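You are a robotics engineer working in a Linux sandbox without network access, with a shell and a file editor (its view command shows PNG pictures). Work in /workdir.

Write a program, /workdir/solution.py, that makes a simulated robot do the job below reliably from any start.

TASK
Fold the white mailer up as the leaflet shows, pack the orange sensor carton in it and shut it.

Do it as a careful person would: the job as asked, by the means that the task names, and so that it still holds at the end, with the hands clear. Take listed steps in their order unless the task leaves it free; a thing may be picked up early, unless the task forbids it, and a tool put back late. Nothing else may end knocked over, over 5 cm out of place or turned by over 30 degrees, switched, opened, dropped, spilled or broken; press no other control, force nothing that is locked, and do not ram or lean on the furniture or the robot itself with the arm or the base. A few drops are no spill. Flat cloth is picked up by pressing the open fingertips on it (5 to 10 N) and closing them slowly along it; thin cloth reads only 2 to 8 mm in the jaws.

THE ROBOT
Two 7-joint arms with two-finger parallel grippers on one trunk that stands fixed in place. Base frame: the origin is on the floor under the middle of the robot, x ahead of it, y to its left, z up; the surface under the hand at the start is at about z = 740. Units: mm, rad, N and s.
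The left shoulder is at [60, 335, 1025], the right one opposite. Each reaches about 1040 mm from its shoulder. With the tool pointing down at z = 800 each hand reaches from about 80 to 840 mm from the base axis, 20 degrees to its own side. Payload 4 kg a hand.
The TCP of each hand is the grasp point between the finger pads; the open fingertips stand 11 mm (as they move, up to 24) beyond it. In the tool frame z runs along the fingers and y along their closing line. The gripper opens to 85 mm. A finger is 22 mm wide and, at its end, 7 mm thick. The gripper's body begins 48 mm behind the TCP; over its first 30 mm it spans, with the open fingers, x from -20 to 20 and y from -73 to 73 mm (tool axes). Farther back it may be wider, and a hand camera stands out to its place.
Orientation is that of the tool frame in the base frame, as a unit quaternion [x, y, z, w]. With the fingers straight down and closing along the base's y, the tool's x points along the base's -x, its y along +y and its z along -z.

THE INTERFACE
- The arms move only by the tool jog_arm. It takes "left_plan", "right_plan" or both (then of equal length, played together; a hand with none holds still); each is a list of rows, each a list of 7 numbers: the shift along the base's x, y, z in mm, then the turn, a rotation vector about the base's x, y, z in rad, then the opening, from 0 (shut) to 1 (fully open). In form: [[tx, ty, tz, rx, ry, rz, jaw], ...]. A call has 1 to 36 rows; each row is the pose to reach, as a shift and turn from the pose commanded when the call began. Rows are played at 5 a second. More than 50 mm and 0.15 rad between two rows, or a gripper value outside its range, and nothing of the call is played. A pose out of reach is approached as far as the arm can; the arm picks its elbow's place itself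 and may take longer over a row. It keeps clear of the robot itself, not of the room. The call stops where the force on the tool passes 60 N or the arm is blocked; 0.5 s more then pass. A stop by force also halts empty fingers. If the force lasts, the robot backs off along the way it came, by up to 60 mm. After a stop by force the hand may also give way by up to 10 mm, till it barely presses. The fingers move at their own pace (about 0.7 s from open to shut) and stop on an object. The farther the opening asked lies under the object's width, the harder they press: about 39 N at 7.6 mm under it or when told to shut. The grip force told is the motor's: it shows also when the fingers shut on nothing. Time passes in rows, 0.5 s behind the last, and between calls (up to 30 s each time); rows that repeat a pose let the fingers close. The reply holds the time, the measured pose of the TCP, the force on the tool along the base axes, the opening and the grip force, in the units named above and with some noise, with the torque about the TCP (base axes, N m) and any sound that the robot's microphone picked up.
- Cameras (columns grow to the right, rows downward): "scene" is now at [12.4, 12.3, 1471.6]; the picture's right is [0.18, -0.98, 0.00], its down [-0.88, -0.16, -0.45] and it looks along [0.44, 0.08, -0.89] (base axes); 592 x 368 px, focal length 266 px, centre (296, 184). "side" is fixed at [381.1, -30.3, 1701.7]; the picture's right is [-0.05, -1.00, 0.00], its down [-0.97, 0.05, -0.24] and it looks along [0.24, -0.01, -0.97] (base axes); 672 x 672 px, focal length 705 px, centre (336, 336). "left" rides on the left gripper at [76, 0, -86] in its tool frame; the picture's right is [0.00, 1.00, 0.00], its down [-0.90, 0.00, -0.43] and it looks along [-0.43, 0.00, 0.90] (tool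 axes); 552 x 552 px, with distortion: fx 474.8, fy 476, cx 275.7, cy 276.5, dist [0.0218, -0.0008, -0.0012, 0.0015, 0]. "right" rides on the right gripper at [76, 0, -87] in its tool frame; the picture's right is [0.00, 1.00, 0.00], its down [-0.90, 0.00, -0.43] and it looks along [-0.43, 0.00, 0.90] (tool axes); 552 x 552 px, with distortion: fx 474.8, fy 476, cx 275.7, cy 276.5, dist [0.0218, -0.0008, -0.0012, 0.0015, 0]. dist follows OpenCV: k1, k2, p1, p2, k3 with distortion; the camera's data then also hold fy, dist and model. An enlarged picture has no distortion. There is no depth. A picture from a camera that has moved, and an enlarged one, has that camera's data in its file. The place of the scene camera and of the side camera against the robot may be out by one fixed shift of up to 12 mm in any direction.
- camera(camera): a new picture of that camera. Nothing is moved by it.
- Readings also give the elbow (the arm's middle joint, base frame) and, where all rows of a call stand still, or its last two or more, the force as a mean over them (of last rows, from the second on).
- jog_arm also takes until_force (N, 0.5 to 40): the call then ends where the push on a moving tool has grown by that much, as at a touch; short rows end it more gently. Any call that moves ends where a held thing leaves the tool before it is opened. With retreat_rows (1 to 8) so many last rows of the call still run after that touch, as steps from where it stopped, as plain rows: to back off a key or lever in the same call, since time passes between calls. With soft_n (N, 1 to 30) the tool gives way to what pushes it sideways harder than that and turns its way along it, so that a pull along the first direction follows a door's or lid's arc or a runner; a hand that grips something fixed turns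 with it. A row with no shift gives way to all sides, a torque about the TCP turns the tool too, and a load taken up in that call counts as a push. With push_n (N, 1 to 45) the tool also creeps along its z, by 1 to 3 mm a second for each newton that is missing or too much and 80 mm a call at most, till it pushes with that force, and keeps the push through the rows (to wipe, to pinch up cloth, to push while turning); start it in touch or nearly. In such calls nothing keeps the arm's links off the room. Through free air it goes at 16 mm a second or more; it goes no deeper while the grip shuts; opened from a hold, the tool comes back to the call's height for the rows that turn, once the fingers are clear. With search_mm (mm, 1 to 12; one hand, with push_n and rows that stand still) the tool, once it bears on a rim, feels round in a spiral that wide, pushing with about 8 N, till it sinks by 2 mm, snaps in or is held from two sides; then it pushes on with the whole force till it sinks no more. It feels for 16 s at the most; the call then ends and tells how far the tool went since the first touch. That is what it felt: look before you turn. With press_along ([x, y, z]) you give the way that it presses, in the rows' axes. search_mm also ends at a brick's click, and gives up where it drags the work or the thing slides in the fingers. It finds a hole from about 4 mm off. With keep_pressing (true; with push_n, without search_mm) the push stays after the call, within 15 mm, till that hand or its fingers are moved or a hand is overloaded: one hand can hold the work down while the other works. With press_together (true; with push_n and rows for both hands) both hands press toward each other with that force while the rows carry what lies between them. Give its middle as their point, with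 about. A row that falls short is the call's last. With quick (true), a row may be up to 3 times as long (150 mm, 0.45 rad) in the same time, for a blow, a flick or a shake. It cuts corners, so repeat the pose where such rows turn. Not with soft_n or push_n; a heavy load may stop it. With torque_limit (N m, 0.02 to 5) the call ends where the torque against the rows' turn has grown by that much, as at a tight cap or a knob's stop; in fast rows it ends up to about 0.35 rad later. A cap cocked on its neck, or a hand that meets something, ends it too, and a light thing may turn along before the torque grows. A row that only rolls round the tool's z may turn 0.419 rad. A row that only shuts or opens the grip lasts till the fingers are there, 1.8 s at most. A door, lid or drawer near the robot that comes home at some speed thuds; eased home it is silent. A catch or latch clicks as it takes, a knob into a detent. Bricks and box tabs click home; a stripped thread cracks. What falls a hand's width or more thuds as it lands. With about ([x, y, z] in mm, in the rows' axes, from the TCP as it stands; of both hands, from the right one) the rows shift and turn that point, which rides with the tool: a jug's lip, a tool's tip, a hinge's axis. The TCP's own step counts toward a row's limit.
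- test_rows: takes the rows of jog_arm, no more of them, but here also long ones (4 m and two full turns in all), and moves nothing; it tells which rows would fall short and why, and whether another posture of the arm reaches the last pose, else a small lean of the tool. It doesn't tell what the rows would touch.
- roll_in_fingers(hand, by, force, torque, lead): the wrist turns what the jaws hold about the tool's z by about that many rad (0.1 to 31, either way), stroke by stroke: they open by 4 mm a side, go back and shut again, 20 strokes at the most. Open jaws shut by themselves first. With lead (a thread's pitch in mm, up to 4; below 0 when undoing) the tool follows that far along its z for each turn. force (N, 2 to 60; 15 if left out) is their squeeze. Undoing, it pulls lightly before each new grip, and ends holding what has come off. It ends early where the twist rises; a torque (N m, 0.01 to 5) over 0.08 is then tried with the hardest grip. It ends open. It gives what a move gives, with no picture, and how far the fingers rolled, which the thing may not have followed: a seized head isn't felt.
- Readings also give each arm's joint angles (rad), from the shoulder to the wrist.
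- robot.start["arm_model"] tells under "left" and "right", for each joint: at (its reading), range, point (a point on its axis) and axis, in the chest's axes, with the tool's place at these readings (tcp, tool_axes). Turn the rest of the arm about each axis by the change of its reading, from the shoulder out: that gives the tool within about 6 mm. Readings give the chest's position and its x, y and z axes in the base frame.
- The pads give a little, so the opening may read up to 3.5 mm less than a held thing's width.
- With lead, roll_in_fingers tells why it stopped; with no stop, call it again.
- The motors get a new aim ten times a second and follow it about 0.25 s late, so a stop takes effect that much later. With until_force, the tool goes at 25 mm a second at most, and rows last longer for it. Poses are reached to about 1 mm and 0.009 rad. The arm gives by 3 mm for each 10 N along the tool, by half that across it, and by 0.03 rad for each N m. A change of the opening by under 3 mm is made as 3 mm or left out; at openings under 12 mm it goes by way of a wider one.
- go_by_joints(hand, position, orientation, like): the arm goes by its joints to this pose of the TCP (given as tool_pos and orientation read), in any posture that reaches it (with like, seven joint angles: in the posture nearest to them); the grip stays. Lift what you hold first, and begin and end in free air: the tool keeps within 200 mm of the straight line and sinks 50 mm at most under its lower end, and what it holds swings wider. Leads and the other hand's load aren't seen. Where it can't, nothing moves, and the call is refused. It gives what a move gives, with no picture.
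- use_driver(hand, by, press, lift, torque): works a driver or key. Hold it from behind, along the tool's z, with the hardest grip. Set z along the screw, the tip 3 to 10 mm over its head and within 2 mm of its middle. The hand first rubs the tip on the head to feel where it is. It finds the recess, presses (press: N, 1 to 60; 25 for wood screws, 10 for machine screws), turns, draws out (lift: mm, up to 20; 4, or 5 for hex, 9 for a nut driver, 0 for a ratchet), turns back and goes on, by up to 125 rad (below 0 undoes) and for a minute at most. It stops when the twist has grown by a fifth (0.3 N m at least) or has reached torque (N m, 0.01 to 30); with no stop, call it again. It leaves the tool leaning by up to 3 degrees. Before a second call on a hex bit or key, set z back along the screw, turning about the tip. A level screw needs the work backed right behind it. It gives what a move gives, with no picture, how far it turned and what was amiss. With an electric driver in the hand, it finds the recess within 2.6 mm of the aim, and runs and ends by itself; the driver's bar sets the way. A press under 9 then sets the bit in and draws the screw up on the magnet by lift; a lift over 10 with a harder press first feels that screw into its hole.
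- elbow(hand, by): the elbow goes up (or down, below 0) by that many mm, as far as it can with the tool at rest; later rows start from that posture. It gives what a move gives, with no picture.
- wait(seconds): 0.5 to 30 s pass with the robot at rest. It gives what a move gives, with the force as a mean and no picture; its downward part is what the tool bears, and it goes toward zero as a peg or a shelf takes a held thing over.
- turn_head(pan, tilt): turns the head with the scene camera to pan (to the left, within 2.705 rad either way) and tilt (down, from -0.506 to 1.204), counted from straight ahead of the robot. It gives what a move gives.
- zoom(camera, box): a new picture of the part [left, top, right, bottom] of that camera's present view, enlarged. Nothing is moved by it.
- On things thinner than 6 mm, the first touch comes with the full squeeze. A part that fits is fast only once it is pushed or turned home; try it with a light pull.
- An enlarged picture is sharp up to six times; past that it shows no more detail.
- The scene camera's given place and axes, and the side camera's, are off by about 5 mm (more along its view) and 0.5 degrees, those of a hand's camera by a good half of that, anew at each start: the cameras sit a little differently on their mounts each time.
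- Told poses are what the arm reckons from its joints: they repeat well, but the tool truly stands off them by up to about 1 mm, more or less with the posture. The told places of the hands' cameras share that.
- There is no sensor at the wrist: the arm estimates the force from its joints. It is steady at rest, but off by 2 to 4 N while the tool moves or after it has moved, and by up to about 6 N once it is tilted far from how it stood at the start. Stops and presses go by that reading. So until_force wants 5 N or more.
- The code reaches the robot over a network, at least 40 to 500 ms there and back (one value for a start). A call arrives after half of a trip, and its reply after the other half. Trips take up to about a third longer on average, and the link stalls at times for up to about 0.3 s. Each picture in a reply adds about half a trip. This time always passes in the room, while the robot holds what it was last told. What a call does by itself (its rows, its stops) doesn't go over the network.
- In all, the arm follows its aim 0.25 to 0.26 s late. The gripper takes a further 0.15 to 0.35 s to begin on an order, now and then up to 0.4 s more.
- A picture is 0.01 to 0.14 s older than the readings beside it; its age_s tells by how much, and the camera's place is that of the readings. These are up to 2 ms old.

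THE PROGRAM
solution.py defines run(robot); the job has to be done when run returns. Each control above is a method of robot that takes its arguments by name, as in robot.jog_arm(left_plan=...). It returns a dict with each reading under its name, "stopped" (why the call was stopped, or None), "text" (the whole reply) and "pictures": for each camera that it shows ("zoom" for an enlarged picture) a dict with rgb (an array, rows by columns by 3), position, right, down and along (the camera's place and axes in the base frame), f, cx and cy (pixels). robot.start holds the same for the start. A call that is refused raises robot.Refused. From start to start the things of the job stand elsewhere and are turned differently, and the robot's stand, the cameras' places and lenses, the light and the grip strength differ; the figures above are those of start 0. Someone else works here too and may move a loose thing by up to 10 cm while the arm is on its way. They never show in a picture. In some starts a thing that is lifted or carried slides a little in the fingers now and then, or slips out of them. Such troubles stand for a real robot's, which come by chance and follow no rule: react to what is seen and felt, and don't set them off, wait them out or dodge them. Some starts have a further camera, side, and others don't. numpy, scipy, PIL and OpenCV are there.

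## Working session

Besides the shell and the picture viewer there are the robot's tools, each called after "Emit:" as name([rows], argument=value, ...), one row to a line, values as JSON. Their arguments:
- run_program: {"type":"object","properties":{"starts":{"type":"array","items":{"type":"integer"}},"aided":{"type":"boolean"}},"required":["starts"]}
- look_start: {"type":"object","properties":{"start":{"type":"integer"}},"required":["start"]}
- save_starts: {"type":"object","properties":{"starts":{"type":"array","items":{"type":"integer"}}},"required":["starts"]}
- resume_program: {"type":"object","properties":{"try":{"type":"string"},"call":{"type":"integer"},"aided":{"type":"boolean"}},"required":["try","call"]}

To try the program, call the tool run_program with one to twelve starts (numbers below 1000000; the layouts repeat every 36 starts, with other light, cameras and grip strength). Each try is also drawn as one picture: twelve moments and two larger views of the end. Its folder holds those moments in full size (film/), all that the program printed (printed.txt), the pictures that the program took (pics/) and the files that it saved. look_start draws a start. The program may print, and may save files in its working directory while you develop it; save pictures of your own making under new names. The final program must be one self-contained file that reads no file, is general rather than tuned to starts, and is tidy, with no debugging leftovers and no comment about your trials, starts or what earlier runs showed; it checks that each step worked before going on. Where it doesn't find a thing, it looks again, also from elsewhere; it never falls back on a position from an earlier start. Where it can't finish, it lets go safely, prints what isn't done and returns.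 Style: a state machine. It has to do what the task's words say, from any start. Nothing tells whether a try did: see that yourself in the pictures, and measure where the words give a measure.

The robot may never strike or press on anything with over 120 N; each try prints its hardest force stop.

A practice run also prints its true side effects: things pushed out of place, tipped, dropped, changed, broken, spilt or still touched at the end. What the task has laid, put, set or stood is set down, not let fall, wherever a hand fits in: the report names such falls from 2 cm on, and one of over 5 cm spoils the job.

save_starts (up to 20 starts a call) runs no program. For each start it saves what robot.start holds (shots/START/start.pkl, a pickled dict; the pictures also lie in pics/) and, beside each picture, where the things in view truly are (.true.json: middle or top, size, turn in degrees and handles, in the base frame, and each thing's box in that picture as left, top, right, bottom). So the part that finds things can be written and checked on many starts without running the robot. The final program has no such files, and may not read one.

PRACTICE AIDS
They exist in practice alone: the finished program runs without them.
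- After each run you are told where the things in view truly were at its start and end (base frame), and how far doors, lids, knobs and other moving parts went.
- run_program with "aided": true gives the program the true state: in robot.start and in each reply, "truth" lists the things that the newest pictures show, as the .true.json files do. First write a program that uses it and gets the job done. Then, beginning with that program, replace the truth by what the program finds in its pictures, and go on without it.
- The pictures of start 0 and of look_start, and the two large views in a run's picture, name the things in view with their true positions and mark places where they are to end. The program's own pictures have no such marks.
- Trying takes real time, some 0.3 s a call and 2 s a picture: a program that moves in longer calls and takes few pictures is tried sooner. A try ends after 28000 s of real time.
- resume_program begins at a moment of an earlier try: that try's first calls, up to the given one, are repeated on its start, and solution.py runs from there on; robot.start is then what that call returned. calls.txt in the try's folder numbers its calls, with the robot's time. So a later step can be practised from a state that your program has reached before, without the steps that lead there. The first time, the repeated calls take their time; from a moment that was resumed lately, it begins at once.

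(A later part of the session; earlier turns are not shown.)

```bash
cd /workdir; cat src/h_job.py
```

```text
# ---------------------------------------------------------------- the job

class State(Enum):
    WITHDRAW = "take the hands clear"
    SURVEY = "find the mailer and the carton"
    INSPECT = "see how the mailer stands"
    PARK = "put the carton out of the way"
    LIFT = "lift a flap"
    STEER = "slide the mailer into reach"
    SWING = "raise the back wall"
    CREASE = "crease a wall till it stands"
    FOLD_EARS = "fold the ears in"
    RAISE_SIDE = "raise a side wall"
    LOCK_SIDE = "roll a side wall over into its slot"
    PACK = "pack the carton"
    BEND_FLAPS = "bend the wings and the tuck flap"
    SHUT = "shut the lid"


MOST_TRIES = 5
WALL = {-1: "front", 1: "back"}
LID_CHAIN = ["back", "lid", "tuck"]
WINGS = [("wing", s) for s in SIDES]


def ears(side):
    return [(f"{name} ear", side) for name in WALL.values()]


def side_chain(side):
    return [(name, side) for name in ("outer", "ridge", "inner")]


def roll(mailer, side):
    return mailer["ridge", side] + mailer["inner", side]


class Job:
    """Each state is a method. The next state is always the first whose result is not to be seen on the mailer."""

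    def __init__(self, robot):
        self.body = Body(robot)
        self.eyes = Eyes(self.body)
        self.mailer = self.carton = self.planner = self.stations = self.first_flap = self.from_busy = None
        self.holder = self.carrier = self.unsure = None
        self.hands_out, self.packed = True, False
        self.tries = Counter()

    def pending(self):
        """The states that remain, each with the part that it is about."""
        if self.hands_out:
            yield State.WITHDRAW, ()
        if self.stations is None:
            yield State.SURVEY, ()
            return
        if self.unsure is not None:
            yield State.INSPECT, ()
        mailer = self.mailer
        if self.packed and mailer["lid"] > 85:
            return
        if not self.packed and self.planner.parked_room(self.carton, self.from_busy) < 5:
            yield State.PARK, ()
        ears_in = [ear for side in SIDES for ear in ears(side) if mailer[ear] > 65]
        slack_walls = [] if ears_in else [wall for wall in (1, -1) if mailer[WALL[wall]] < 86]
        station = 0 if slack_walls else 1
        if mailer.frame.offset(self.stations[station]) > 30:
            if not self.grips():
                yield State.LIFT, (self.first_flap,)
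            yield State.STEER, (station,)
        if mailer["front"] < 25:
            yield State.LIFT, ("front",)
        if mailer["back"] < 50:
            if sum(mailer[name] for name in LID_CHAIN) < 30:
                yield State.LIFT, ("tuck",)
            yield State.SWING, ()
        yield from ((State.CREASE, (wall,)) for wall in slack_walls)
        open_sides = [side for side in (RIGHT, LEFT) if mailer["outer", side] < 75 or roll(mailer, side) < 160]
        flat_sides = [side for side in open_sides if mailer["outer", side] < 30]
        yield from ((State.FOLD_EARS, (side,)) for side in flat_sides if not set(ears(side)) <= set(ears_in))
        yield from ((State.RAISE_SIDE, (side,)) for side in flat_sides)
        yield from ((State.LOCK_SIDE, (side,)) for side in open_sides)
        if not self.packed:
            yield State.PACK, ()
        if min(mailer[wing] for wing in WINGS) < 80 or mailer["tuck"] < 35:
            yield State.BEND_FLAPS, ()
        yield State.SHUT, ()

    def enter(self, state, part):
        if state not in (State.WITHDRAW, State.INSPECT):
            self.hands_out, self.unsure = True, []
        getattr(self, state.name.lower())(*part)
        if state in (State.WITHDRAW, State.INSPECT):
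            del self.tries[state, part]

    # ------------------------------------------------------------ means

    def grips(self):
        """The flaps that stand up far enough to steer the mailer by."""
        names = ["front"] + ["tuck"] * (self.mailer["back"] < 5)
        return [name for name in names if self.mailer[name] > 33]

    def room(self, carrying=False):
        """A function that tells how far balls are from the things on the table."""
        if self.planner is None:
            return lambda balls: over_table(balls) - 150
        cloud = self.mailer.cloud()
        things = np.c_[cloud, np.full(len(cloud), CARTON[0] / 2 if carrying else 0)]
        if carrying:
            things = np.r_[things[cloud[:, 2] > TABLE_Z + 10], [(0, 0, 0, 0)]]
        elif not self.packed:
            things = np.r_[things, carton_balls(self.carton)]
        return lambda balls: min(ball_gap(balls, things), self.planner.table.room(balls), over_table(balls))

    def travel(self, side, pose):
        self.body.travel({side: pose}, self.room(carrying=self.carrier == side))

    def expect(self, bends):
        """Notes hinges that are about to be bent, so that they are measured afterwards."""
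        self.mailer = self.mailer.bent(bends)
        self.unsure += [name for name in bends if name not in self.unsure]

    def look(self, *hinges):
        """Measures the mailer anew, and gives the step up if it is far from where the step began."""
        before = self.mailer.frame
        self.mailer = self.eyes.mailer(self.mailer, hinges)
        if self.mailer.frame.offset(before) > 25:
            raise Setback("the mailer is no longer where it was")

    def poses(self, stance, *keys):
        return [stance.pose(self.mailer.frame, *key) for key in keys]

    def move(self, stance, *keys, step=30):
        self.body.go(stance.side, self.poses(stance, *keys), step)

    def creep(self, stance, *keys, step=8):
        """Moves through the keys, and lets arm and fingers come to rest at each."""
        for key in keys:
            self.move(stance, key, key, step=step)

    def approach(self, stance, *key):
        self.travel(stance.side, stance.pose(self.mailer.frame, *(key or stance.keys[0])))

    def check_grip(self, side, thickness, what):
        if not -2 < self.body.width(side) - thickness < 3.5:
            raise Setback(f"the fingers don't have {what}")

    def choose(self, workers, holders):
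        _, worker, holder = self.planner.pair(self.mailer.frame, workers, holders)
        if worker is None:
            raise Setback("the hands can't get at the mailer")
        return worker, holder

    def hold_down(self, holder, force):
        self.approach(holder)
        self.look()
        self.holder = holder.side
        self.move(holder, (12,), (2,), step=25)
        self.body.bear_down(holder.side, force)
        self.look()

    def hold_front_wall(self, holder, depth):
        self.approach(holder)
        self.look()
        self.holder = holder.side
        self.move(holder, (70, 30), (depth, 30), (depth, 12), (depth,), (depth,), step=20)
        self.check_grip(holder.side, CARD, "the front wall")
        self.body.bear_down(holder.side, 22)
        self.look()

    def let_go(self, side):
        """Eases off, opens if something is between the fingers, and backs out along them."""
        body = self.body
        body.settle(side)
        way = [raised(body.aim[side], 7)]
        if CARD - 2 < body.width(side) < 12 or self.carrier == side:
            way += [way[0]._replace(jaw=min(body.width(side) + 25, FULL_OPENING))] * 3
        self.carrier = None if self.carrier == side else self.carrier
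        body.go(side, way + [way[-1]._replace(at=way[-1].at - way[-1].axes[:, 2] * 80)])

    def pick_carton(self, side, camera):
        self.travel(side, grasp_pose(self.carton, camera, 70, 70))
        before, self.carton = self.carton, self.eyes.carton(self.mailer, self.carton)
        if self.carton.frame.offset(before.frame) > 30:
            raise Setback("the carton is no longer where it was")
        self.body.go(side, [grasp_pose(self.carton, camera, rise, 70) for rise in (25, 0)], 20)
        self.body.go(side, [grasp_pose(self.carton, camera, 0)] * 2)
        self.check_grip(side, self.carton.size[1], "the carton")
        self.carrier = side
        self.body.go(side, [grasp_pose(self.carton, camera, 15)])
        self.check_grip(side, self.carton.size[1], "the carton")

    def put_carton(self, side, camera, place, floor=0):
        """Sets the carried carton down from just above its place."""
        width = place.size[1]
        self.check_grip(side, width, "the carton any more")
        self.body.go(side, [grasp_pose(place, camera, floor + 7)], 12)
        self.body.go(side, [grasp_pose(place, camera, floor)], 4)
        self.check_grip(side, width, "the carton any more")
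        self.body.go(side, [grasp_pose(place, camera, rise, width + 8) for rise in (floor, floor, floor + 57)], 15)
        self.carton, self.carrier = place, None

    def drag_up(self, name, lifter):
        """Breaks a flat flap's crease: the fingers push against its edge and take it up by friction."""
        flap, body = FLAPS[name], self.body
        self.approach(lifter)
        self.move(lifter, (flap.length + 5, 0, 8))
        self.move(lifter, (flap.length + 4, 0), step=5)
        idle, depth = body.read(lifter.side, "ft_force"), 7
        for _ in range(3):
            self.move(lifter, (flap.length - depth, 0), step=5)
            push = (body.read(lifter.side, "ft_force") - idle) @ self.mailer.frame.turn @ flap.out
            if push > 0.88 * flap.push:
                break
            depth += min(6, (flap.push - push) * 0.6)
        self.expect({name: 45})
        arc = [(flap.length - depth * np.interp(angle, (30, 60, 90), (1, 0.5, 0.35)), angle) for angle in range(5, 91, 5)]
        self.move(lifter, *arc, step=6)
        self.move(lifter, (flap.length + 15, 90), step=8)

    def fold_ear(self, wall, side):
        folder, ear = ear_folder(wall, side), (f"{WALL[wall]} ear", side)
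        self.approach(folder, 150, 96, 12, 30)
        self.move(folder, (150, 96, 12), (114, 96), (114, 80), step=20)
        self.expect({ear: 90, WALL[wall]: self.mailer[WALL[wall]]})
        self.move(folder, (114, 50), (110, 36), (100, 29), (85, 26), step=8)
        self.move(folder, (74, 27, 27), (62, 33, 21), step=6)
        self.move(folder, (57, 42, 11), (57, 48, 4), (57, 48, 4), step=6)
        self.move(folder, (57, 40, 13), (60, 33, 20), (72, 27, 27), (90, 26), (150, 26), step=8)

    def pinch_wing(self, side):
        """Sweeps a wing round and pinches it flat against the lid, which the hand then holds."""
        folder = wing_folder(side)
        self.approach(folder)
        self.move(folder, (106, 75), step=20)
        self.expect({("wing", side): 103, "lid": 0})
        self.move(folder, (106, 50), (102, 36), (92, 29), (77, 26), step=8)
        self.move(folder, (66, 27, 27), (54, 33, 21), step=6)
        self.move(folder, (49, 42, 11), (49, 48, 4), (49, 48, 4), step=6)
        self.check_grip(side, 2 * CARD + 1, "the wing and the lid")

    def free_wing(self, side):
        self.move(wing_folder(side), (49, 40, 15), (52, 33, 23), (64, 27, 30), (82, 26, 34), (150, 26, 34), step=12)

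    # ------------------------------------------------------------ states

    def withdraw(self):
        body = self.body
        if self.carrier is not None:
            body.settle(self.carrier)
            aim = body.aim[self.carrier]
            body.go(self.carrier, [raised(aim, TABLE_Z + 30 - aim.at[2])], 8, until_force=8)
        for side in sorted(SIDES, key=lambda s: s == self.holder):
            if self.planner and (side == self.carrier or self.room()(hand_balls(body.pose(side))) < 12):
                self.let_go(side)
        self.holder = None
        body.travel({side: rest_pose(side) for side in SIDES}, self.room())
        self.hands_out = False

    def survey(self):
        body, eyes = self.body, self.eyes
        self.planner = None
        self.mailer = eyes.blank()
        self.carton = eyes.carton(self.mailer, None)
        self.planner = Planner(body.arms, Table(eyes.view(eyes.TABLE), self.mailer, self.carton))
        side, poses = self.planner.viewpoints(self.mailer)
        hand_views = []
        for pose in poses:
            self.travel(side, pose)
            hand_views.append(eyes.hand_view(side))
        self.withdraw()
        self.mailer = eyes.calibrate(self.mailer, hand_views)
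        self.carton = eyes.carton(self.mailer, self.carton)
        self.planner = planner = Planner(body.arms, Table(eyes.view(eyes.TABLE), self.mailer, self.carton))
        first = planner.wall_station()
        second = planner.side_station(first)
        self.first_flap = planner.first_flap(self.mailer, first)
        self.from_busy = planner.busy_area(self.mailer, self.first_flap, first, second)
        self.stations = first, second

    def inspect(self):
        self.mailer = self.eyes.mailer(self.mailer, self.unsure)
        if not self.packed:
            self.carton = self.eyes.carton(self.mailer, self.carton)
            inside = np.abs(self.mailer.frame.from_base(self.carton.frame.origin)[:2]) < (40, 25)
            self.packed = inside.all() and all(roll(self.mailer, side) > 160 for side in SIDES)
        self.unsure = None

    def park(self):
        place = self.planner.parking(self.carton, self.from_busy)
        _, side, camera = self.planner.grasp([self.carton, place])
        self.pick_carton(side, camera)
        self.travel(side, grasp_pose(place, camera, 15))
        self.put_carton(side, camera, place)

    def lift(self, name):
        worker, holder = self.choose(*lift_stances(name))
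        self.hold_down(holder, 32)
        self.drag_up(name, worker)

    def steer(self, station):
        carton = None if self.packed else self.carton
        steering = self.planner.steering(self.mailer, self.grips(), self.stations[station], carton)
        if steering is None:
            raise Setback("no hand can steer the mailer")
        name, pincher, frames = steering
        length, bend = FLAPS[name].length, self.mailer[name]
        edge = length * cosd(bend)

        def astride(z):
            return edge / 2 + 2, z, edge + 30

        def closing(angle):
            opening = 22 * cosd(angle) / sind(angle) + PINCH
            return length * cosd(angle) + CARD / 2 - opening / 2, length * sind(angle) - 22, opening

        self.approach(pincher, *astride(85))
        self.look()
        self.expect({name: max(bend, 52)})
        self.move(pincher, astride(closing(bend)[1]), step=20)
        self.creep(pincher, *[closing(angle) for angle in np.arange(bend, 80, 14)], (0, length - 22))
        self.check_grip(pincher.side, CARD, "the flap")
        self.body.go(pincher.side, [pincher.pose(frame, 0, length - 22) for frame in frames[1:]], 20)
        self.mailer = self.mailer.moved(frames[-1])
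        self.move(pincher, *[astride(length - 22)] * 3, astride(85))

    def swing(self):
        swinger, holder = self.choose(*swing_stances())
        self.hold_down(holder, 30)
        start = max(self.mailer["back"], 0)
        self.approach(swinger, start, 70, 85, 18)
        self.move(swinger, (start, 70, 40, 18), (start, 70, 18, 18), (start, 20, 18, -8), (start, 10, 18, -2),
                  (start,), (start,), step=10)
        self.check_grip(swinger.side, CARD, "the tuck flap")
        self.expect({"back": 78, "lid": 9, "tuck": -3, "front": self.mailer["front"]})
        self.move(swinger, *[(angle,) for angle in range(5, 156, 5) if angle > start], step=14)
        self.body.wait(6)
        self.move(swinger, (140,), (125,), (110,), (95,), (85,))
        self.move(swinger, *[(85, 50)] * 3, (85, 50, 70))

    def crease(self, wall):
        """Card springs back, so a wall is folded far over and held there."""
        def on_wall(angle):
            return 51.5 + 44 * cosd(angle) + 1.5 * sind(angle), 1.5 + 44 * sind(angle) - 1.5 * cosd(angle)

        pusher, holder = self.choose(*push_stances(wall))
        self.hold_down(holder, 30)
        outside = (wall * self.mailer.frame.from_base(self.mailer.cloud())[:, 1]).max() + 40
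        high, farthest = pusher.keys[0][1], 160 + 2 * self.tries[State.CREASE, (wall,)]
        self.approach(pusher, outside, high)
        self.move(pusher, (outside, 34))
        self.expect({name: self.mailer[name] for name in ["front"] + LID_CHAIN})
        self.expect({WALL[wall]: 91} | {(f"{WALL[wall]} ear", side): -20 for side in SIDES})
        self.move(pusher, (75, 38), *map(on_wall, (90, 105, 120, 135)), step=10)
        self.move(pusher, *map(on_wall, (145, 152, 157, farthest)), step=3)
        self.body.wait(11)
        self.move(pusher, *map(on_wall, (150, 135, 120, 105, 90)), step=15)
        self.move(pusher, (outside, 45), (outside, high))

    def fold_ears(self, side):
        _, holder = self.choose(*ear_stances(side))
        self.hold_down(holder, 25)
        for wall in WALL:
            if self.mailer[f"{WALL[wall]} ear", side] < 65:
                self.fold_ear(wall, side)

    def raise_side(self, side):
        def on_arc(angle, opening=PINCH, depth=20, out=0):
            return 59.5 * cosd(angle) - 58.5 + out, 1.5 + 59.5 * sind(angle) + depth, opening

        name = ("inner", side)
        self.hold_down(floor_holder(-side), 28)
        if roll(self.mailer, side) < 25:
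            self.drag_up(name, lifter(name, side))
        fingers, start = pincher(name, side, -side, vec(0, -12, 0)), max(self.mailer["outer", side], 0)
        self.approach(fingers, *on_arc(start, 78, 85, 27))
        self.move(fingers, on_arc(start, 78, 45, 27), on_arc(start, 78, 9, 27), on_arc(start, 50, 12, 11),
                  on_arc(start, 24, 20, -8), on_arc(start, 10, 20, -3), *[on_arc(start, PINCH, 20, -0.5)] * 2, step=10)
        self.check_grip(side, CARD, "the side wall")
        self.expect({("outer", side): 46, ("ridge", side): 0, name: 27})
        self.move(fingers, *[on_arc(angle) for angle in range(10, 91, 10) if angle > start], step=8)
        self.body.wait(3)
        self.move(fingers, on_arc(70), on_arc(50), *[on_arc(50, 44, 20, 8)] * 3, on_arc(50, 44, 75, 8))

    def lock_side(self, side):
        presser, roller = ridge_presser(side), wall_roller(side)
        self.hold_front_wall(wall_holder(-side), 32)
        self.approach(presser)
        self.move(presser, (185, 84), (125, 84), (100, 68), (88, 67))
        self.expect(dict(zip(side_chain(side), (55, 40, 35))))
        self.creep(presser, (85, 63), (81, 58), (78, 53), (78, 48))
        self.body.wait(6)
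        self.move(presser, (82, 58), (95, 70), (140, 90), (170, 130), step=12)
        self.approach(roller)
        self.move(roller, (185, 60))
        self.move(roller, (150, 62), (125, 72), (100, 78), (80, 76), (64, 68), (56, 56), (54, 42), (56, 26), step=8)
        self.expect(dict(zip(side_chain(side), (90, 92, 87))))
        self.creep(roller, (61, 22, 30), (71, 21, 20), (77, 22, 14), (80, 24, 10, 0), (86, 24, 10, 0), (86, 22, 14),
                   (86, 12, 14))
        self.move(roller, (83, 15, 14), (70, 22, 30), (70, 22, 30), (70, 90, 30))
        self.approach(presser, 82, 95)
        self.move(presser, (82, 64))
        self.move(presser, (82, 48), step=4)
        self.move(presser, (82, 110))

    def pack(self):
        side = LEFT if self.mailer.frame.from_base(self.carton.frame.origin)[0] < 0 else RIGHT
        self.hold_front_wall(wall_holder(-side, 51, 58), 45)
        frame = self.mailer.frame

        def place(x, y):
            return self.carton._replace(frame=Frame(*frame.to_base((side * x, y, 0))[:2], frame.yaw))

        self.pick_carton(side, self.planner.grasp([self.carton], [side])[2])
        x, y, _ = frame.from_base(self.carton.frame.origin)
        if abs(x) < 170:
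            self.body.go(side, [self.body.aim[side]._replace(at=grasp_pose(place(170, y), side, 15).at)])
        self.travel(side, grasp_pose(place(170, -45), side, 15))
        self.check_grip(side, self.carton.size[1], "the carton any more")
        self.expect({name: self.mailer[name] for name in LID_CHAIN})
        self.body.go(side, [grasp_pose(place(x, -45), side, 72) for x in (170, 10)])
        self.body.go(side, [grasp_pose(place(10, -1), side, 68)], 12)
        self.put_carton(side, side, place(10, -1), CARD)
        self.body.go(side, [grasp_pose(place(10, -50), side, rise, self.carton.size[1] + 8) for rise in (70, 100)], 15)

    def bend_flaps(self):
        first = min(SIDES, key=lambda side: self.mailer["wing", side] > 40)
        if self.mailer["wing", first] > 40:
            self.hold_front_wall(wall_holder(-first), 32)
            self.pinch_wing(first)
            self.let_go(-first)
            self.pinch_wing(-first)
        else:
            fingers = wing_folder(first)
            self.approach(fingers, 160, 25, 54)
            self.look("lid")
            self.move(fingers, (52, 25, 54), (52, 44, 15), (52, 50), (52, 50), step=15)
            self.check_grip(first, CARD, "the lid")
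            self.pinch_wing(-first)
            self.move(fingers, *[(52, 32, 40)] * 3, (150, 32, 40), step=20)
            self.pinch_wing(first)
        self.holder = first
        self.free_wing(-first)
        bender = tuck_bender(-first)
        self.approach(bender)
        self.expect({"tuck": 52})
        arc = [on_tuck(0, angle, 36)[1:] + (3.5 * cosd(min(angle, 90)), 0) for angle in (0, 15, 30, 45, 60, 75, 90, 108)]
        self.move(bender, (90, 188), arc[0])
        self.move(bender, *arc, step=6)
        self.move(bender, arc[-2], arc[-3], (25, 225), step=15)
        self.free_wing(first)

    def shut(self):
        """The tuck flap is bent well under while the lid comes down, so that it slips in behind the front wall."""
        shutter = lid_shutter(RIGHT)
        self.hold_down(ridge_holder(LEFT), 25)
        start = self.mailer["lid"]
        way = [on_tuck(max(lid, min(start + 3 * i - 5, 58)), tuck, 28)[1:] + (3.5, 0) for i, (lid, tuck) in enumerate(
            [(-5, 20), (3, 55), (6, 70), (12, 85), (25, 98), (40, 112), (50, 122), (58, 126), (65, 124)])]
        self.approach(shutter, way[0][0], 220)
        self.move(shutter, way[0])
        self.expect({"lid": 91, "tuck": 89} | {wing: 103 for wing in WINGS})
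        self.creep(shutter, *way[1:])
        self.creep(shutter, (-40, 68), (-46, 65, 65), (-54, 61, 70), (-56, 56, 70), (-56, 53, 70), step=4)
        self.body.wait(6)
        self.move(shutter, (-56, 64, 70), step=4)
        self.move(shutter, (-56, 220, 70))


def run(robot):
    job = Job(robot)
    while pending := list(job.pending()):
        state, part = pending[0]
        job.tries[state, part] += 1
        if job.tries[state, part] > MOST_TRIES:
            print("Not done:", "; ".join(dict.fromkeys(state.value for state, _ in pending)))
            return
        try:
            job.enter(state, part)
        except Setback as setback:
            print(f"Setback while trying to {state.value}: {setback}")
    print("The carton is packed and the mailer is shut.")
```

```bash
cd /workdir; cat src/e_vision.py src/e_watch.py; cat dev/tail.py
```

```text
# ---------------------------------------------------------------- pictures

TALLEST = 275.0  # nothing on the table is higher than the leaflet
WOOD_TO_CARD = 0.43  # how much lower log(red / blue) is on white card than on the wood


def sample(image, pixels):
    u, v = np.float32(pixels - 0.5).reshape(-1, pixels.shape[-2], 2).transpose(2, 0, 1)
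    return cv2.remap(image, u, v, cv2.INTER_LINEAR, borderMode=cv2.BORDER_REPLICATE).reshape(pixels.shape[:-1])


class Camera:
    """A pinhole camera; fix is the shift and turn of its mount against what the robot tells, in the mount's axes."""

    def __init__(self, picture, fix=np.zeros(6), mount=np.eye(3)):
        self.picture, self.mount = picture, mount
        self.eye = np.array(picture["position"]) + mount @ fix[:3]
        self.axes = rot(mount @ fix[3:]) @ np.array([picture["right"], picture["down"], picture["along"]]).T
        self.focal = vec(picture["f"], picture.get("fy", picture["f"]))
        self.centre = vec(picture["cx"], picture["cy"])
        self.size = vec(*picture["rgb"].shape[1::-1])

    def project(self, points):
        local = (points - self.eye) @ self.axes
        x, y = np.moveaxis(local[..., :2] / np.maximum(local[..., 2:], 1), -1, 0)
        k1, k2, p1, p2, k3 = self.picture.get("dist", np.zeros(5))
        r2 = np.minimum(x * x + y * y, 2)
        radial = 1 + r2 * (k1 + r2 * (k2 + r2 * k3))
        bent = [x * radial + 2 * p1 * x * y + p2 * (r2 + 2 * x * x), y * radial + p1 * (r2 + 2 * y * y) + 2 * p2 * x * y]
        return np.stack(bent, -1) * self.focal + self.centre

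    def rays(self, pixels):
        plane = (pixels - self.centre) / self.focal
        k1 = self.picture.get("dist", np.zeros(5))[0]
        plane = plane / (1 + k1 * (plane ** 2).sum(-1, keepdims=True))
        return np.concatenate([plane, np.ones_like(plane[..., :1])], -1) @ self.axes.T

    def scale(self, point):
        """Pixels to the mm at this point."""
        return self.focal[0] / ((point - self.eye) @ self.axes[:, 2])


class View:
    """A picture, made ready for finding card in it; balls cover what of the robot may be in the way."""

    def __init__(self, camera, balls):
        self.camera = camera
        rgb = camera.picture["rgb"].astype(np.float32)
        self.rgb = cv2.GaussianBlur(rgb, (0, 0), 1.0) + 4
        self.blue = cv2.GaussianBlur(rgb[..., 2] + 0.3 * rgb[..., 1], (0, 0), 0.6)
        clear = np.ones(rgb.shape[:2], np.uint8)
        for ball in balls:
            way = ball[:3] - camera.eye
            depth, distance = way @ camera.axes[:, 2], np.linalg.norm(way)
            if depth > ball[3] * 1.2 and depth > 0.4 * distance:
                radius = camera.focal[0] * (ball[3] + 2) / depth * (distance / depth) ** 0.5
                cv2.circle(clear, np.int32(camera.project(ball[:3])), int(radius) + 1, 0, -1)
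        self.clear = clear.astype(np.float32)
        warmth = np.log(self.rgb[..., 0] / self.rgb[..., 2])
        lit = (clear > 0) & (self.rgb.mean(2) > 40)
        if lit.mean() < 0.05:
            raise Setback("the picture is dark or blocked")
        wood = lit & (np.abs(warmth - np.percentile(warmth[lit], 88)) < 0.2)
        self.wood_colour = np.median(self.rgb[wood], 0)
        self.warmth = warmth - np.median(warmth[wood])
        self.light = self.rgb.mean(2) / self.wood_colour.mean()
        white = np.clip((-self.warmth / WOOD_TO_CARD - 0.25) * 2.5, 0, 1) * np.clip((self.light - 0.25) * 5, 0, 1)
        self.cardness = (2 * white - 1) * self.clear

    def sees(self, pixels):
        inside = ((pixels > 1) & (pixels < self.camera.size - 1)).all(-1)
        return inside & (sample(self.clear, pixels) > 0.99)

    def on_table(self, image, points):
        """The image's values at points in space, and 0 where the picture doesn't reach."""
        pixels = self.camera.project(points)
        return sample(image, pixels) * ((pixels > 0) & (pixels < self.camera.size)).all(-1)

    def silhouette(self, mailer):
        mask = np.zeros(self.clear.shape, np.uint8)
        for face in mailer.faces():
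            cv2.fillPoly(mask, [np.int32((self.camera.project(face) - 0.5) * 16)], 1, shift=4)
        return mask

    def rims(self, mailer):
        """The rim points at which the picture should turn darker: their numbers, flat places, pixels and normals."""
        camera = self.camera
        middle = mailer.place(RIM_PANEL, RIM_PLACE + EZ * CARD / 2)
        to_eye = np.einsum("nij,ni->nj", mailer.turns[RIM_PANEL], unit(camera.eye - middle))
        flat = RIM_PLACE + np.outer(to_eye[:, 2] > 0, EZ * CARD)
        points = mailer.place(RIM_PANEL, flat)
        pixels = camera.project(points)
        along = camera.project(mailer.place(RIM_PANEL, flat + np.cross(EZ, RIM_OUTWARD))) - pixels
        normals = unit(along[:, ::-1] * (1, -1) + 1e-9)
        outward = ((camera.project(mailer.place(RIM_PANEL, flat + RIM_OUTWARD)) - pixels) * normals).sum(1)
        normals *= np.where(outward < 0, -1, 1)[:, None]
        depth = (points - camera.eye) @ camera.axes[:, 2]
        before, beyond = (mailer.first_hit(camera.eye, camera.rays(pixels + normals * k)) for k in (-1.5, 2.5))
        dark_edge = RIM_CUT & ((to_eye * RIM_OUTWARD).sum(1) > 0.25) & (beyond > depth - 8)
        shown = (np.abs(before - depth) < 8) & (np.abs(to_eye[:, 2]) > 0.15) & (np.isinf(beyond) | dark_edge)
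        shown &= self.sees(pixels - normals * 3) & self.sees(pixels + normals * 3)
        return np.flatnonzero(shown), flat[shown], pixels[shown], normals[shown]

    def drops(self, pixels, normals, reach):
        """How far along each normal, within reach, the picture turns darker most clearly, and by what share."""
        offsets = np.arange(-reach - 1.5, reach + 1.6, 0.5)
        profile = sample(self.blue, pixels[:, None] + normals[:, None] * offsets[:, None])
        drop = (profile[:, :-4] - profile[:, 4:]) / (np.maximum(profile[:, :-4], profile[:, 4:]) + 10)
        slope, offsets = profile[:, 1:-3] - profile[:, 3:-1], offsets[2:-2]
        peak = (slope[:, 1:-1] >= slope[:, :-2]) & (slope[:, 1:-1] > slope[:, 2:])
        merit = peak * np.minimum(drop[:, 1:-1], 0.35) * (1 - 0.5 * (offsets[1:-1] / (reach + 0.5)) ** 2)
        best, rows = merit.argmax(1) + 1, np.arange(len(pixels))
        a, b, c = (slope[rows, best + k] for k in (-1, 0, 1))
        between = np.clip(0.5 * (a - c) / np.minimum(a - 2 * b + c, -1e-6), -1, 1)
        return offsets[best] + 0.5 * between, np.where(merit.max(1) > 0, drop[rows, best], 0)


def fit_rims(views, build, spread, reaches):
    """Finds the parameters with which the mailer's rims lie on the pictures' edges.

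    build(parameters) gives the mailer and a camera for each view; spread is how far each parameter may be from 0.
    Returns the parameters, their standard errors, and the share of the rim points that found their edge.
    """
    values, nudges = np.zeros(len(spread)), np.diag(spread * 1e-3)
    for reach in reaches:
        mailer, cameras = build(values)
        matches = []
        for view, camera in zip(views, cameras):
            view.camera = camera
            numbers, flat, pixels, normals = view.rims(mailer)
            if len(numbers) < 12:
                raise Setback("too little of the mailer is in view")
            scale = camera.scale(mailer.frame.origin)
            offsets, drop = view.drops(pixels, normals, max(1.5, round(reach * scale)))
            matches.append((RIM_PANEL[numbers], flat, pixels + normals * offsets[:, None], normals / scale, drop))
        strength = np.clip((np.concatenate([match[-1] for match in matches]) - 0.08) / 0.15, 0, 1)

        def misses(parameters):
            model, eyes = build(parameters)
            return np.concatenate([((eye.project(model.place(panel, flat)) - found) * across).sum(1)
                                   for eye, (panel, flat, found, across, _) in zip(eyes, matches)])

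        miss = misses(values)
        jacobian = np.stack([(misses(values + nudge) - miss) / nudge.sum() for nudge in nudges], 1)
        for _ in range(4):
            weight = strength / (1 + (miss / (0.3 * reach)) ** 2) ** 2
            normal = (jacobian.T * weight) @ jacobian + np.diag(spread ** -2.0)
            step = -np.linalg.solve(normal, jacobian.T @ (weight * miss) + values / spread ** 2)
            values, miss = values + step, miss + jacobian @ step
    return values, np.sqrt(np.diag(np.linalg.inv(normal))), np.mean((strength > 0.3) & (np.abs(miss) < 1.2))


def table_grid(low, high, cell):
    x, y = np.meshgrid(np.arange(low[0], high[0], cell), np.arange(low[1], high[1], cell), indexing="ij")
    return np.stack([x, y, np.full(x.shape, TABLE_Z)], -1)


def search_mailer(view, mailer, yaws, cell=4.0):
    """The frames at which the mailer's silhouette suits the picture best, the best first."""
    grid = table_grid((-40, -800), (1200, 800), cell)
    seen = view.on_table(view.cardness, grid).astype(np.float32)
    eye, origin = view.camera.eye, mailer.frame.origin
    size, found = int(720 / cell), []
    for yaw in yaws:
        shape = np.zeros((size, size), np.uint8)
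        for face in mailer.moved(Frame(*origin[:2], yaw)).faces():
            shadow = eye + (face - eye) * (eye[2] - TABLE_Z) / (eye[2] - face[:, 2:])
            cv2.fillPoly(shape, [np.int32(((shadow - origin)[:, 1::-1] / cell + size // 2) * 16)], 1, shift=4)
        around = cv2.dilate(shape, np.ones((9, 9), np.uint8)) - shape
        pattern = np.float32(shape / shape.sum() - around / around.sum())
        score = cv2.filter2D(seen, -1, pattern, borderType=cv2.BORDER_CONSTANT)
        best = np.unravel_index(score.argmax(), score.shape)
        found.append((score[best] / 2, Frame(*grid[best][:2], yaw)))
    return max(found, key=lambda entry: entry[0])


def fit_frame(view, mailer, reaches):
    def build(values):
        return mailer.moved(Frame(*(mailer.frame.place + values))), [view.camera]

    return build(fit_rims([view], build, vec(30, 30, 0.1), reaches)[0])[0]


def fit_mounts(scene, hand_views, mailer):
    """Fits the flat blank and the mounts of the scene camera and of one hand's camera to all views at once."""
    views = [scene] + hand_views
    told = [view.camera for view in views]

    def build(values):
        fixes = [values[3:9]] + [values[9:]] * len(hand_views)
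        return (mailer.moved(Frame(*(mailer.frame.place + values[:3]))),
                [Camera(camera.picture, fix, camera.mount) for camera, fix in zip(told, fixes)])

    spread = np.r_[30, 30, 0.1, [10] * 3, [0.01] * 3, [3] * 3, [0.005] * 3]
    values, _, share = fit_rims(views, build, spread, (24, 16, 12, 8, 5, 3, 2, 2))
    return values[3:9], build(values)[0], share


Carton = namedtuple("Carton", "frame size")


def carton_faces(camera, carton, lift):
    """The pixel outlines of the carton's silhouette and top."""
    corners = vec(*[(x, y, z) for z in (0, 1) for x in (-0.5, 0.5) for y in (-0.5, 0.5)]) * carton.size + EZ * lift
    pixels = np.int32((camera.project(carton.frame.to_base(corners)) - 0.5) * 16)
    return cv2.convexHull(pixels), cv2.convexHull(pixels[4:])


def orangeness(view):
    redness = np.log(view.rgb[..., 0] / view.rgb[..., 1]) - np.log(view.wood_colour[0] / view.wood_colour[1])
    return np.clip((view.warmth - 0.2) * 4, 0, 1) * np.clip((redness - 0.12) * 6, 0, 1) * view.clear


def spot_carton(view, near):
    """Roughly where the orange patch is that looks most like a part of the carton, or None."""
    count, _, stats, middles = cv2.connectedComponentsWithStats(np.uint8(orangeness(view) > 0.5))
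    best = (0, None)
    for area, pixel in zip(stats[1:count, cv2.CC_STAT_AREA], middles[1:]):
        ray = view.camera.rays(pixel + 0.5)
        point = view.camera.eye + ray * (TABLE_Z + CARTON[2] / 2 - view.camera.eye[2]) / ray[2]
        area = area / view.camera.scale(point) ** 2
        merit = min(area, 900) / (100 + np.linalg.norm(point - near))
        if 200 < area < 9000 and merit > best[0]:
            best = (merit, point)
    return best[1]


def fit_carton(view, mailer, near):
    """The carton's pose near this point, lying flat or on its long side, and how well it fits (at best 1)."""
    camera, orange = view.camera, orangeness(view)
    white = np.maximum(view.cardness, 0)
    behind = cv2.dilate(view.silhouette(mailer), np.ones((5, 5), np.uint8))
    on_side = np.float32((2 * orange - 1) * view.clear)
    on_top = np.float32(on_side + white * np.where(behind, 1.1, 1.8) * (1 - orange))
    middle = np.int32(camera.size // 2)

    def match(size, place, yaw, reach):
        carton = Carton(Frame(*place[:2], yaw), size)
        anchor = camera.project(carton.frame.to_base(EZ * size[2] / 2))
        shift = middle - np.int32(anchor)
        whole, top = (cv2.fillConvexPoly(np.zeros_like(on_top), face + shift * 16, 1, shift=4)
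                      for face in carton_faces(camera, carton, 0))
        x, y, w, h = cv2.boundingRect(np.uint8(whole))
        kernel_anchor = (int(middle[0] - x), int(middle[1] - y))
        score = sum(cv2.filter2D(evidence, -1, pattern[y:y + h, x:x + w], anchor=kernel_anchor,
                                 borderType=cv2.BORDER_CONSTANT)
                    for evidence, pattern in ((on_top, top), (on_side, whole - top)))
        window = cv2.circle(np.zeros(score.shape, np.uint8), np.int32(anchor), int(reach * camera.scale(place)), 1, -1)
        _, peak, _, pixel = cv2.minMaxLoc(score, window)
        ray = camera.rays(anchor + pixel - np.int32(anchor))
        point = camera.eye + ray * (TABLE_Z + size[2] / 2 - camera.eye[2]) / ray[2]
        return peak, size, point, yaw, peak / whole.sum()

    best = max((match(size, near, yaw, 65) for size in (CARTON, CARTON[[0, 2, 1]])
                for yaw in rad(np.arange(0, 180, 10))), key=lambda entry: entry[0])
    for step in (4, 2, 1, 0.5):
        best = max((match(size, best[2], best[3] + rad(step * k), 8) for k in (-1, 0, 1)
                    for size in ((CARTON, CARTON[[0, 2, 1]]) if step > 2 else (best[1],))), key=lambda entry: entry[0])
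    return Carton(Frame(*best[2][:2], best[3]), best[1]), best[4]


class Table:
    """Distances over the table's plane: to its edge, to anything that lies on it, and to anything tall."""

    CELL, LOW, HIGH = 4.0, vec(0, -700), vec(1100, 700)

    def __init__(self, view, mailer, carton):
        grid = table_grid(self.LOW, self.HIGH, self.CELL)
        known = view.silhouette(mailer)
        cv2.fillConvexPoly(known, carton_faces(view.camera, carton, 0)[0], 1, shift=4)
        known = cv2.dilate(known, np.ones((7, 7), np.uint8)) | (view.clear == 0)
        known = view.on_table(np.float32(known), grid) > 0
        red, green = (np.log(view.rgb[..., i] / view.wood_colour[i]) for i in (0, 1))
        woody = (view.warmth > -0.17) & (view.light > 0.45) & (np.abs(red - green + 0.03) < 0.14)
        wood = self.opened((view.on_table(np.float32(woody), grid) > 0.5) & ~known, 20)
        cord = cv2.morphologyEx(view.warmth, cv2.MORPH_BLACKHAT, np.ones((9, 9), np.uint8)) > 0.15
        _, labels = cv2.connectedComponents(np.uint8(wood | known))
        wood &= labels == labels[self.cells(mailer.frame.origin)]
        top = cv2.fillConvexPoly(np.zeros(wood.shape, np.uint8), cv2.convexHull(cv2.findNonZero(np.uint8(wood))), 1)
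        self.inside = self.distance(top == 0) - self.distance(top > 0)
        free = ~known & (self.inside > 10)
        other = free & (view.on_table(np.float32(~woody), grid) > 0.5)
        tall = other & (self.distance(self.opened(other, 28)) < 24)
        self.eye = view.camera.eye
        foot = ((self.eye[:2] - self.LOW) / self.CELL)[::-1]
        for factor in 1 + 0.02 * 2.0 ** np.arange(5):
            stretch = cv2.getRotationMatrix2D(foot, 0, factor)
            tall |= cv2.warpAffine(np.uint8(tall), stretch, tall.shape[::-1]) > 0
        self.from_tall = self.distance(tall)
        self.from_things = self.distance(tall | (free & (view.on_table(np.float32(cord), grid) > 0.3)))

    def opened(self, mask, width):
        return cv2.morphologyEx(np.uint8(mask), cv2.MORPH_OPEN, np.ones((int(width / self.CELL),) * 2, np.uint8)) > 0

    def distance(self, mask):
        return np.minimum(cv2.distanceTransform(np.uint8(~mask), cv2.DIST_L2, 5) * self.CELL, 500)

    def cells(self, points):
        cell = np.clip(np.round((points[..., :2] - self.LOW) / self.CELL), 0, (self.HIGH - self.LOW) // self.CELL - 1)
        return cell[..., 0].astype(int), cell[..., 1].astype(int)

    def room(self, balls):
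        """How far these balls are from the leaflet, which leans away from the robot."""
        height = balls[:, 2] - TABLE_Z
        below = balls[:, :2] + unit(self.eye[:2] - balls[:, :2]) * 0.35 * np.maximum(height, 0)[:, None]
        return (np.hypot(self.from_tall[self.cells(below)], np.maximum(height - TALLEST, 0)) - balls[:, 3]).min()


class Eyes:
    """Finds the mailer and the carton, mostly with the head's camera."""

    TILT = 1.02
    TABLE = vec((150, 0, TABLE_Z), (1050, 0, TABLE_Z), (520, -540, TABLE_Z), (520, 540, TABLE_Z))

    def __init__(self, body):
        self.body, self.wide, self.fix = body, None, np.zeros(6)

    def turn(self, pan):
        self.body.call("turn_head", pan=pan, tilt=self.TILT)
        self.wide = Camera(self.body.call("camera", camera="scene")["pictures"]["scene"])

    def view(self, points, border=0):
        """An enlarged view of these points and a border in mm."""
        pixels = self.wide.project(points)
        border *= self.wide.scale(points.mean(0))
        low = np.clip(pixels.min(0) - border, 0, self.wide.size - 40)
        high = np.clip(pixels.max(0) + border, low + 30, self.wide.size)
        picture = self.body.call("zoom", camera="scene", box=[int(v) for v in (*low, *high)])["pictures"]["zoom"]
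        return View(Camera(picture, self.fix), np.r_[self.body.balls(LEFT), self.body.balls(RIGHT)])

    def hand_view(self, side):
        pose = self.body.pose(side)
        picture = self.body.call("camera", camera=HAND[side])["pictures"][HAND[side]]
        return View(Camera(picture, mount=pose.axes), hand_balls(pose)[FINGER_BALLS])

    def blank(self):
        """The flat blank, wherever it lies."""
        for pan in (0, 0.35, -0.35):
            self.turn(pan)
            score, frame = search_mailer(self.view(self.TABLE), Mailer(Frame(500, 0, 0)), rad(np.arange(0, 360, 6)))
            if score > 0.4:
                blank = Mailer(frame)
                return fit_frame(self.view(blank.cloud(), 25), blank, (16, 12, 8, 5, 4))
        raise Setback("the flat mailer is not to be seen")

    def calibrate(self, blank, hand_views):
        """Finds how the head's camera really sits, from the blank as this and a hand's camera show it."""
        view = self.view(blank.cloud(), 25)
        if fit_frame(view, blank, (16, 12, 8, 5, 4)).frame.offset(blank.frame) > 4:
            raise Setback("the mailer was moved while it was measured")
        fix, blank, share = fit_mounts(view, hand_views, blank)
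        if share < 0.7:
            raise Setback("the cameras disagree about the mailer")
        self.fix = fix
        return blank

    def mailer(self, expected, hinges=()):
        """The mailer as it is now; the named hinges may be bent otherwise than expected."""
        raise NotImplementedError

    def carton(self, mailer, last):
        """The carton, sought first where it was last and then everywhere."""
        known = (last or mailer).frame
        for anywhere in (False, True)[last is None:]:
            near = spot_carton(self.view(self.TABLE), known.origin) if anywhere else known.origin
            if near is None:
                continue
            carton, quality = fit_carton(self.view(near[None], 110), mailer, near)
            if quality > 0.55:
                yaw = known.yaw + wrap(2 * (carton.frame.yaw - known.yaw)) / 2
                return carton._replace(frame=Frame(*carton.frame.origin[:2], yaw))
        raise Setback("the carton is not to be seen")


# ================= development tail (not part of the final program)
import pickle, time as _time
np.set_printoptions(precision=1, suppress=True, linewidth=170)
NAMES = {"front wall": "front", "back wall": "back", "lid": "lid", "tuck flap": "tuck"}
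for _s, _w in HAND.items():
    NAMES |= {f"{_w} {a}": (b, _s) for a, b in (("front ear", "front ear"), ("back ear", "back ear"), ("outer wall", "outer"), ("wall top", "ridge"), ("inner wall", "inner"), ("lid wing", "wing"))}
def short(n): return n[:2] if isinstance(n, str) else "LR"[n[1] > 0] + "".join(w[0] for w in n[0].split())
def show(m, names=None):
    return "@%.0f,%.0f,%.1f " % (*m.frame.place[:2], deg(wrap(m.frame.yaw))) + " ".join(f"{short(n)}={v:.0f}" for n, v in m.bends.items() if (abs(v) > 1.5 if names is None else n in names))
class Dev:
    T = {}; log = None; job = None; fresh = []; state = ""; calls = 0; truth_looks = True
def note(*a): print(*a, file=Dev.log, flush=True)
def true_mailer():
    m = Dev.T["white mailer"]; bends = {NAMES[n]: t["now"] for n, t in Dev.T.items() if n in NAMES}
    rough = Mailer(Frame(*m["centre"][:2], rad(m["yaw"])), bends)
    return rough
def take(reply):
    t = reply.get("truth")
    if t:
        t = t.get("things", []) if isinstance(t, dict) else t
        Dev.fresh = [x["name"].replace("white mailer ", "") for x in t]
        for x in t: Dev.T[x["name"].replace("white mailer ", "")] = x
_call = Body.call
def call(self, control, **kw):
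    r = _call(self, control, **kw); take(r); Dev.calls += 1
    if control in ("jog_arm", "wait", "go_by_joints"):
        F = lambda s: HAND[s][0].upper() + "(%.0f %.0f %.0f|%.1f)" % (*self.read(s, "ft_force"), self.width(s))
        moved = [s for s in SIDES if HAND[s] + "_plan" in kw]
        j = Dev.job; tip = ""
        if j and j.mailer:
            for s in moved:
                p = self.pose(s); tip += " %s%s m%.2f/J%d" % (HAND[s][0], np.round(j.mailer.frame.from_base(p.at + p.axes[:, 2] * tip_length(p.jaw))).astype(int), self.arms[s].margin(self.joints(s)), 1 + np.minimum(self.joints(s) - self.arms[s].limits[:, 0], self.arms[s].limits[:, 1] - self.joints(s)).argmin())
        extra = [l for l in r["text"].split("\n") if l and not l.startswith(("stops so", "clock", "left_", "right_", "chest", "head", "left joints", "right joints"))]
        note(f"  {Dev.calls} {r['clock']:.0f}", F(LEFT), F(RIGHT), tip, (show(true_mailer()) + " t%.0f" % Dev.T["white mailer"]["tilt"]) if Dev.T else "", [e[:110] for e in extra] or "")
    return r
Body.call = call
def record(kind, view, **more):
    p = dict(view.camera.picture); p["rgb"] = cv2.imencode(".png", p["rgb"])[1]
    b = Dev.job.body
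    with open("looks.pkl", "ab") as f:
        pickle.dump(dict(kind=kind, pic=p, fix=Dev.job.eyes.fix, balls=np.r_[b.balls(LEFT), b.balls(RIGHT)], q={s: b.joints(s) for s in SIDES}, T=dict(Dev.T), fresh=Dev.fresh, state=Dev.state, call=Dev.calls, **more), f)
_view = Eyes.view
def view(self, points, border=0):
    Dev.view = v = _view(self, points, border); Dev.views.append(v); return v
Dev.views = []
Eyes.view = view
_mailer, _carton = Eyes.mailer, Eyes.carton
def mailer(self, expected, hinges=()):
    Dev.views = []; t0 = _time.process_time(); prior = dict(place=expected.frame.place, bends=dict(expected.bends), hinges=list(hinges))
    try:
        if Dev.truth_looks:
            self.view(expected.cloud(), 40); return true_mailer()
        m = _mailer(self, expected, hinges)
        if Dev.T:
            t = true_mailer(); bad = {short(n): round(m[n] - t[n]) for n in PANELS if abs(m[n] - t[n]) > 4}
            note("  look err %.1f,%.1f,%.1f" % (*t.frame.from_base(m.frame.origin)[:2], deg(wrap(m.frame.yaw - t.frame.yaw))), bad, "cpu %.1f" % (_time.process_time() - t0))
        else: note("  look", show(m), "cpu %.1f" % (_time.process_time() - t0))
        return m
    finally:
        for v in Dev.views: record("mailer", v, **prior)
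def carton(self, m, last):
    Dev.views = []
    try:
        try: c = _carton(self, m, last)
        except Setback:
            if not Dev.truth_looks: raise
            note("  CARTON NOT SEEN"); t = Dev.T["orange sensor carton"]; c = Carton(Frame(*t["centre"][:2], rad(t["yaw"])), CARTON)
        t = Dev.T.get("orange sensor carton", {}); note("  carton", c.frame.place[:2], round(deg(c.frame.yaw)), c.size[1], t.get("centre"), t.get("yaw"))
        return c
    finally:
        if Dev.state[:4] in ("SURV", "PARK", "PACK") or len(Dev.views) > 1 or Dev.last_state[:4] in ("PACK", "PARK"):
            for v in Dev.views: record("carton", v, place=m.frame.place, bends=dict(m.bends), last=last and last.frame.place)
Eyes.mailer, Eyes.carton = mailer, carton
Dev.last_state = ""
_init, _enter = Job.__init__, Job.enter
def init(self, robot):
    Dev.log = open("log.txt", "w"); Dev.job = self; take(robot.start); _init(self, robot)
    if robot.start["clock"] > 0: resume(self)
def resume(job):
    R = RESUME; Dev.calls = R["call"]; eyes = job.eyes; eyes.fix = np.array(R["fix"])
    eyes.wide = Camera(job.body.call("camera", camera="scene")["pictures"]["scene"]); v = eyes.view(eyes.TABLE)
    job.mailer = Mailer(Frame(*R["place"]), R["bends"]); job.carton = Carton(Frame(*R["carton"]), CARTON); job.packed = R["packed"]
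    job.planner = Planner(job.body.arms, Table(v, job.mailer, job.carton)); job.stations = [Frame(*p) for p in R["stations"]]
    job.first_flap = R["flap"]; job.from_busy = job.planner.busy_area(Mailer(job.stations[0]), job.first_flap, *job.stations); job.hands_out = False
def enter(self, state, part):
    main = state not in (State.WITHDRAW, State.INSPECT)
    if main:
        Dev.state = Dev.last_state = state.name + "".join(f" {p}" for p in part)
        if self.stations: note("RESUME", dict(call=Dev.calls, fix=self.eyes.fix.round(5).tolist(), place=self.mailer.frame.place.round(4).tolist(), bends={n: round(float(v), 1) for n, v in self.mailer.bends.items() if v}, carton=self.carton.frame.place.round(3).tolist(), packed=bool(self.packed), stations=[f.place.round(4).tolist() for f in self.stations], flap=self.first_flap))
        if STOP and Dev.state.startswith(STOP): raise SystemExit
    else: Dev.state = state.name
    note(f"== {Dev.calls} {self.body.reading['clock']:.0f}", Dev.state)
    try: _enter(self, state, part)
    except Setback as e: note("SETBACK", e); raise
    if state is State.SURVEY: note("stations", [f.place for f in self.stations], self.first_flap, self.eyes.fix * ([1] * 3 + [1000] * 3))
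    if state is State.INSPECT: note("-> ", Dev.last_state, show(self.mailer), "packed" * bool(self.packed))
Job.__init__, Job.enter = init, enter
_run = run
def run(robot):
    try: _run(robot)
    except SystemExit: pass
    print("t=%.0f" % Dev.job.body.reading["clock"], Dev.last_state, {k[0].name + str(k[1]): v for k, v in Dev.job.tries.items() if v > 1}, show(true_mailer()) if Dev.T else "")
STOP = RESUME = None
```

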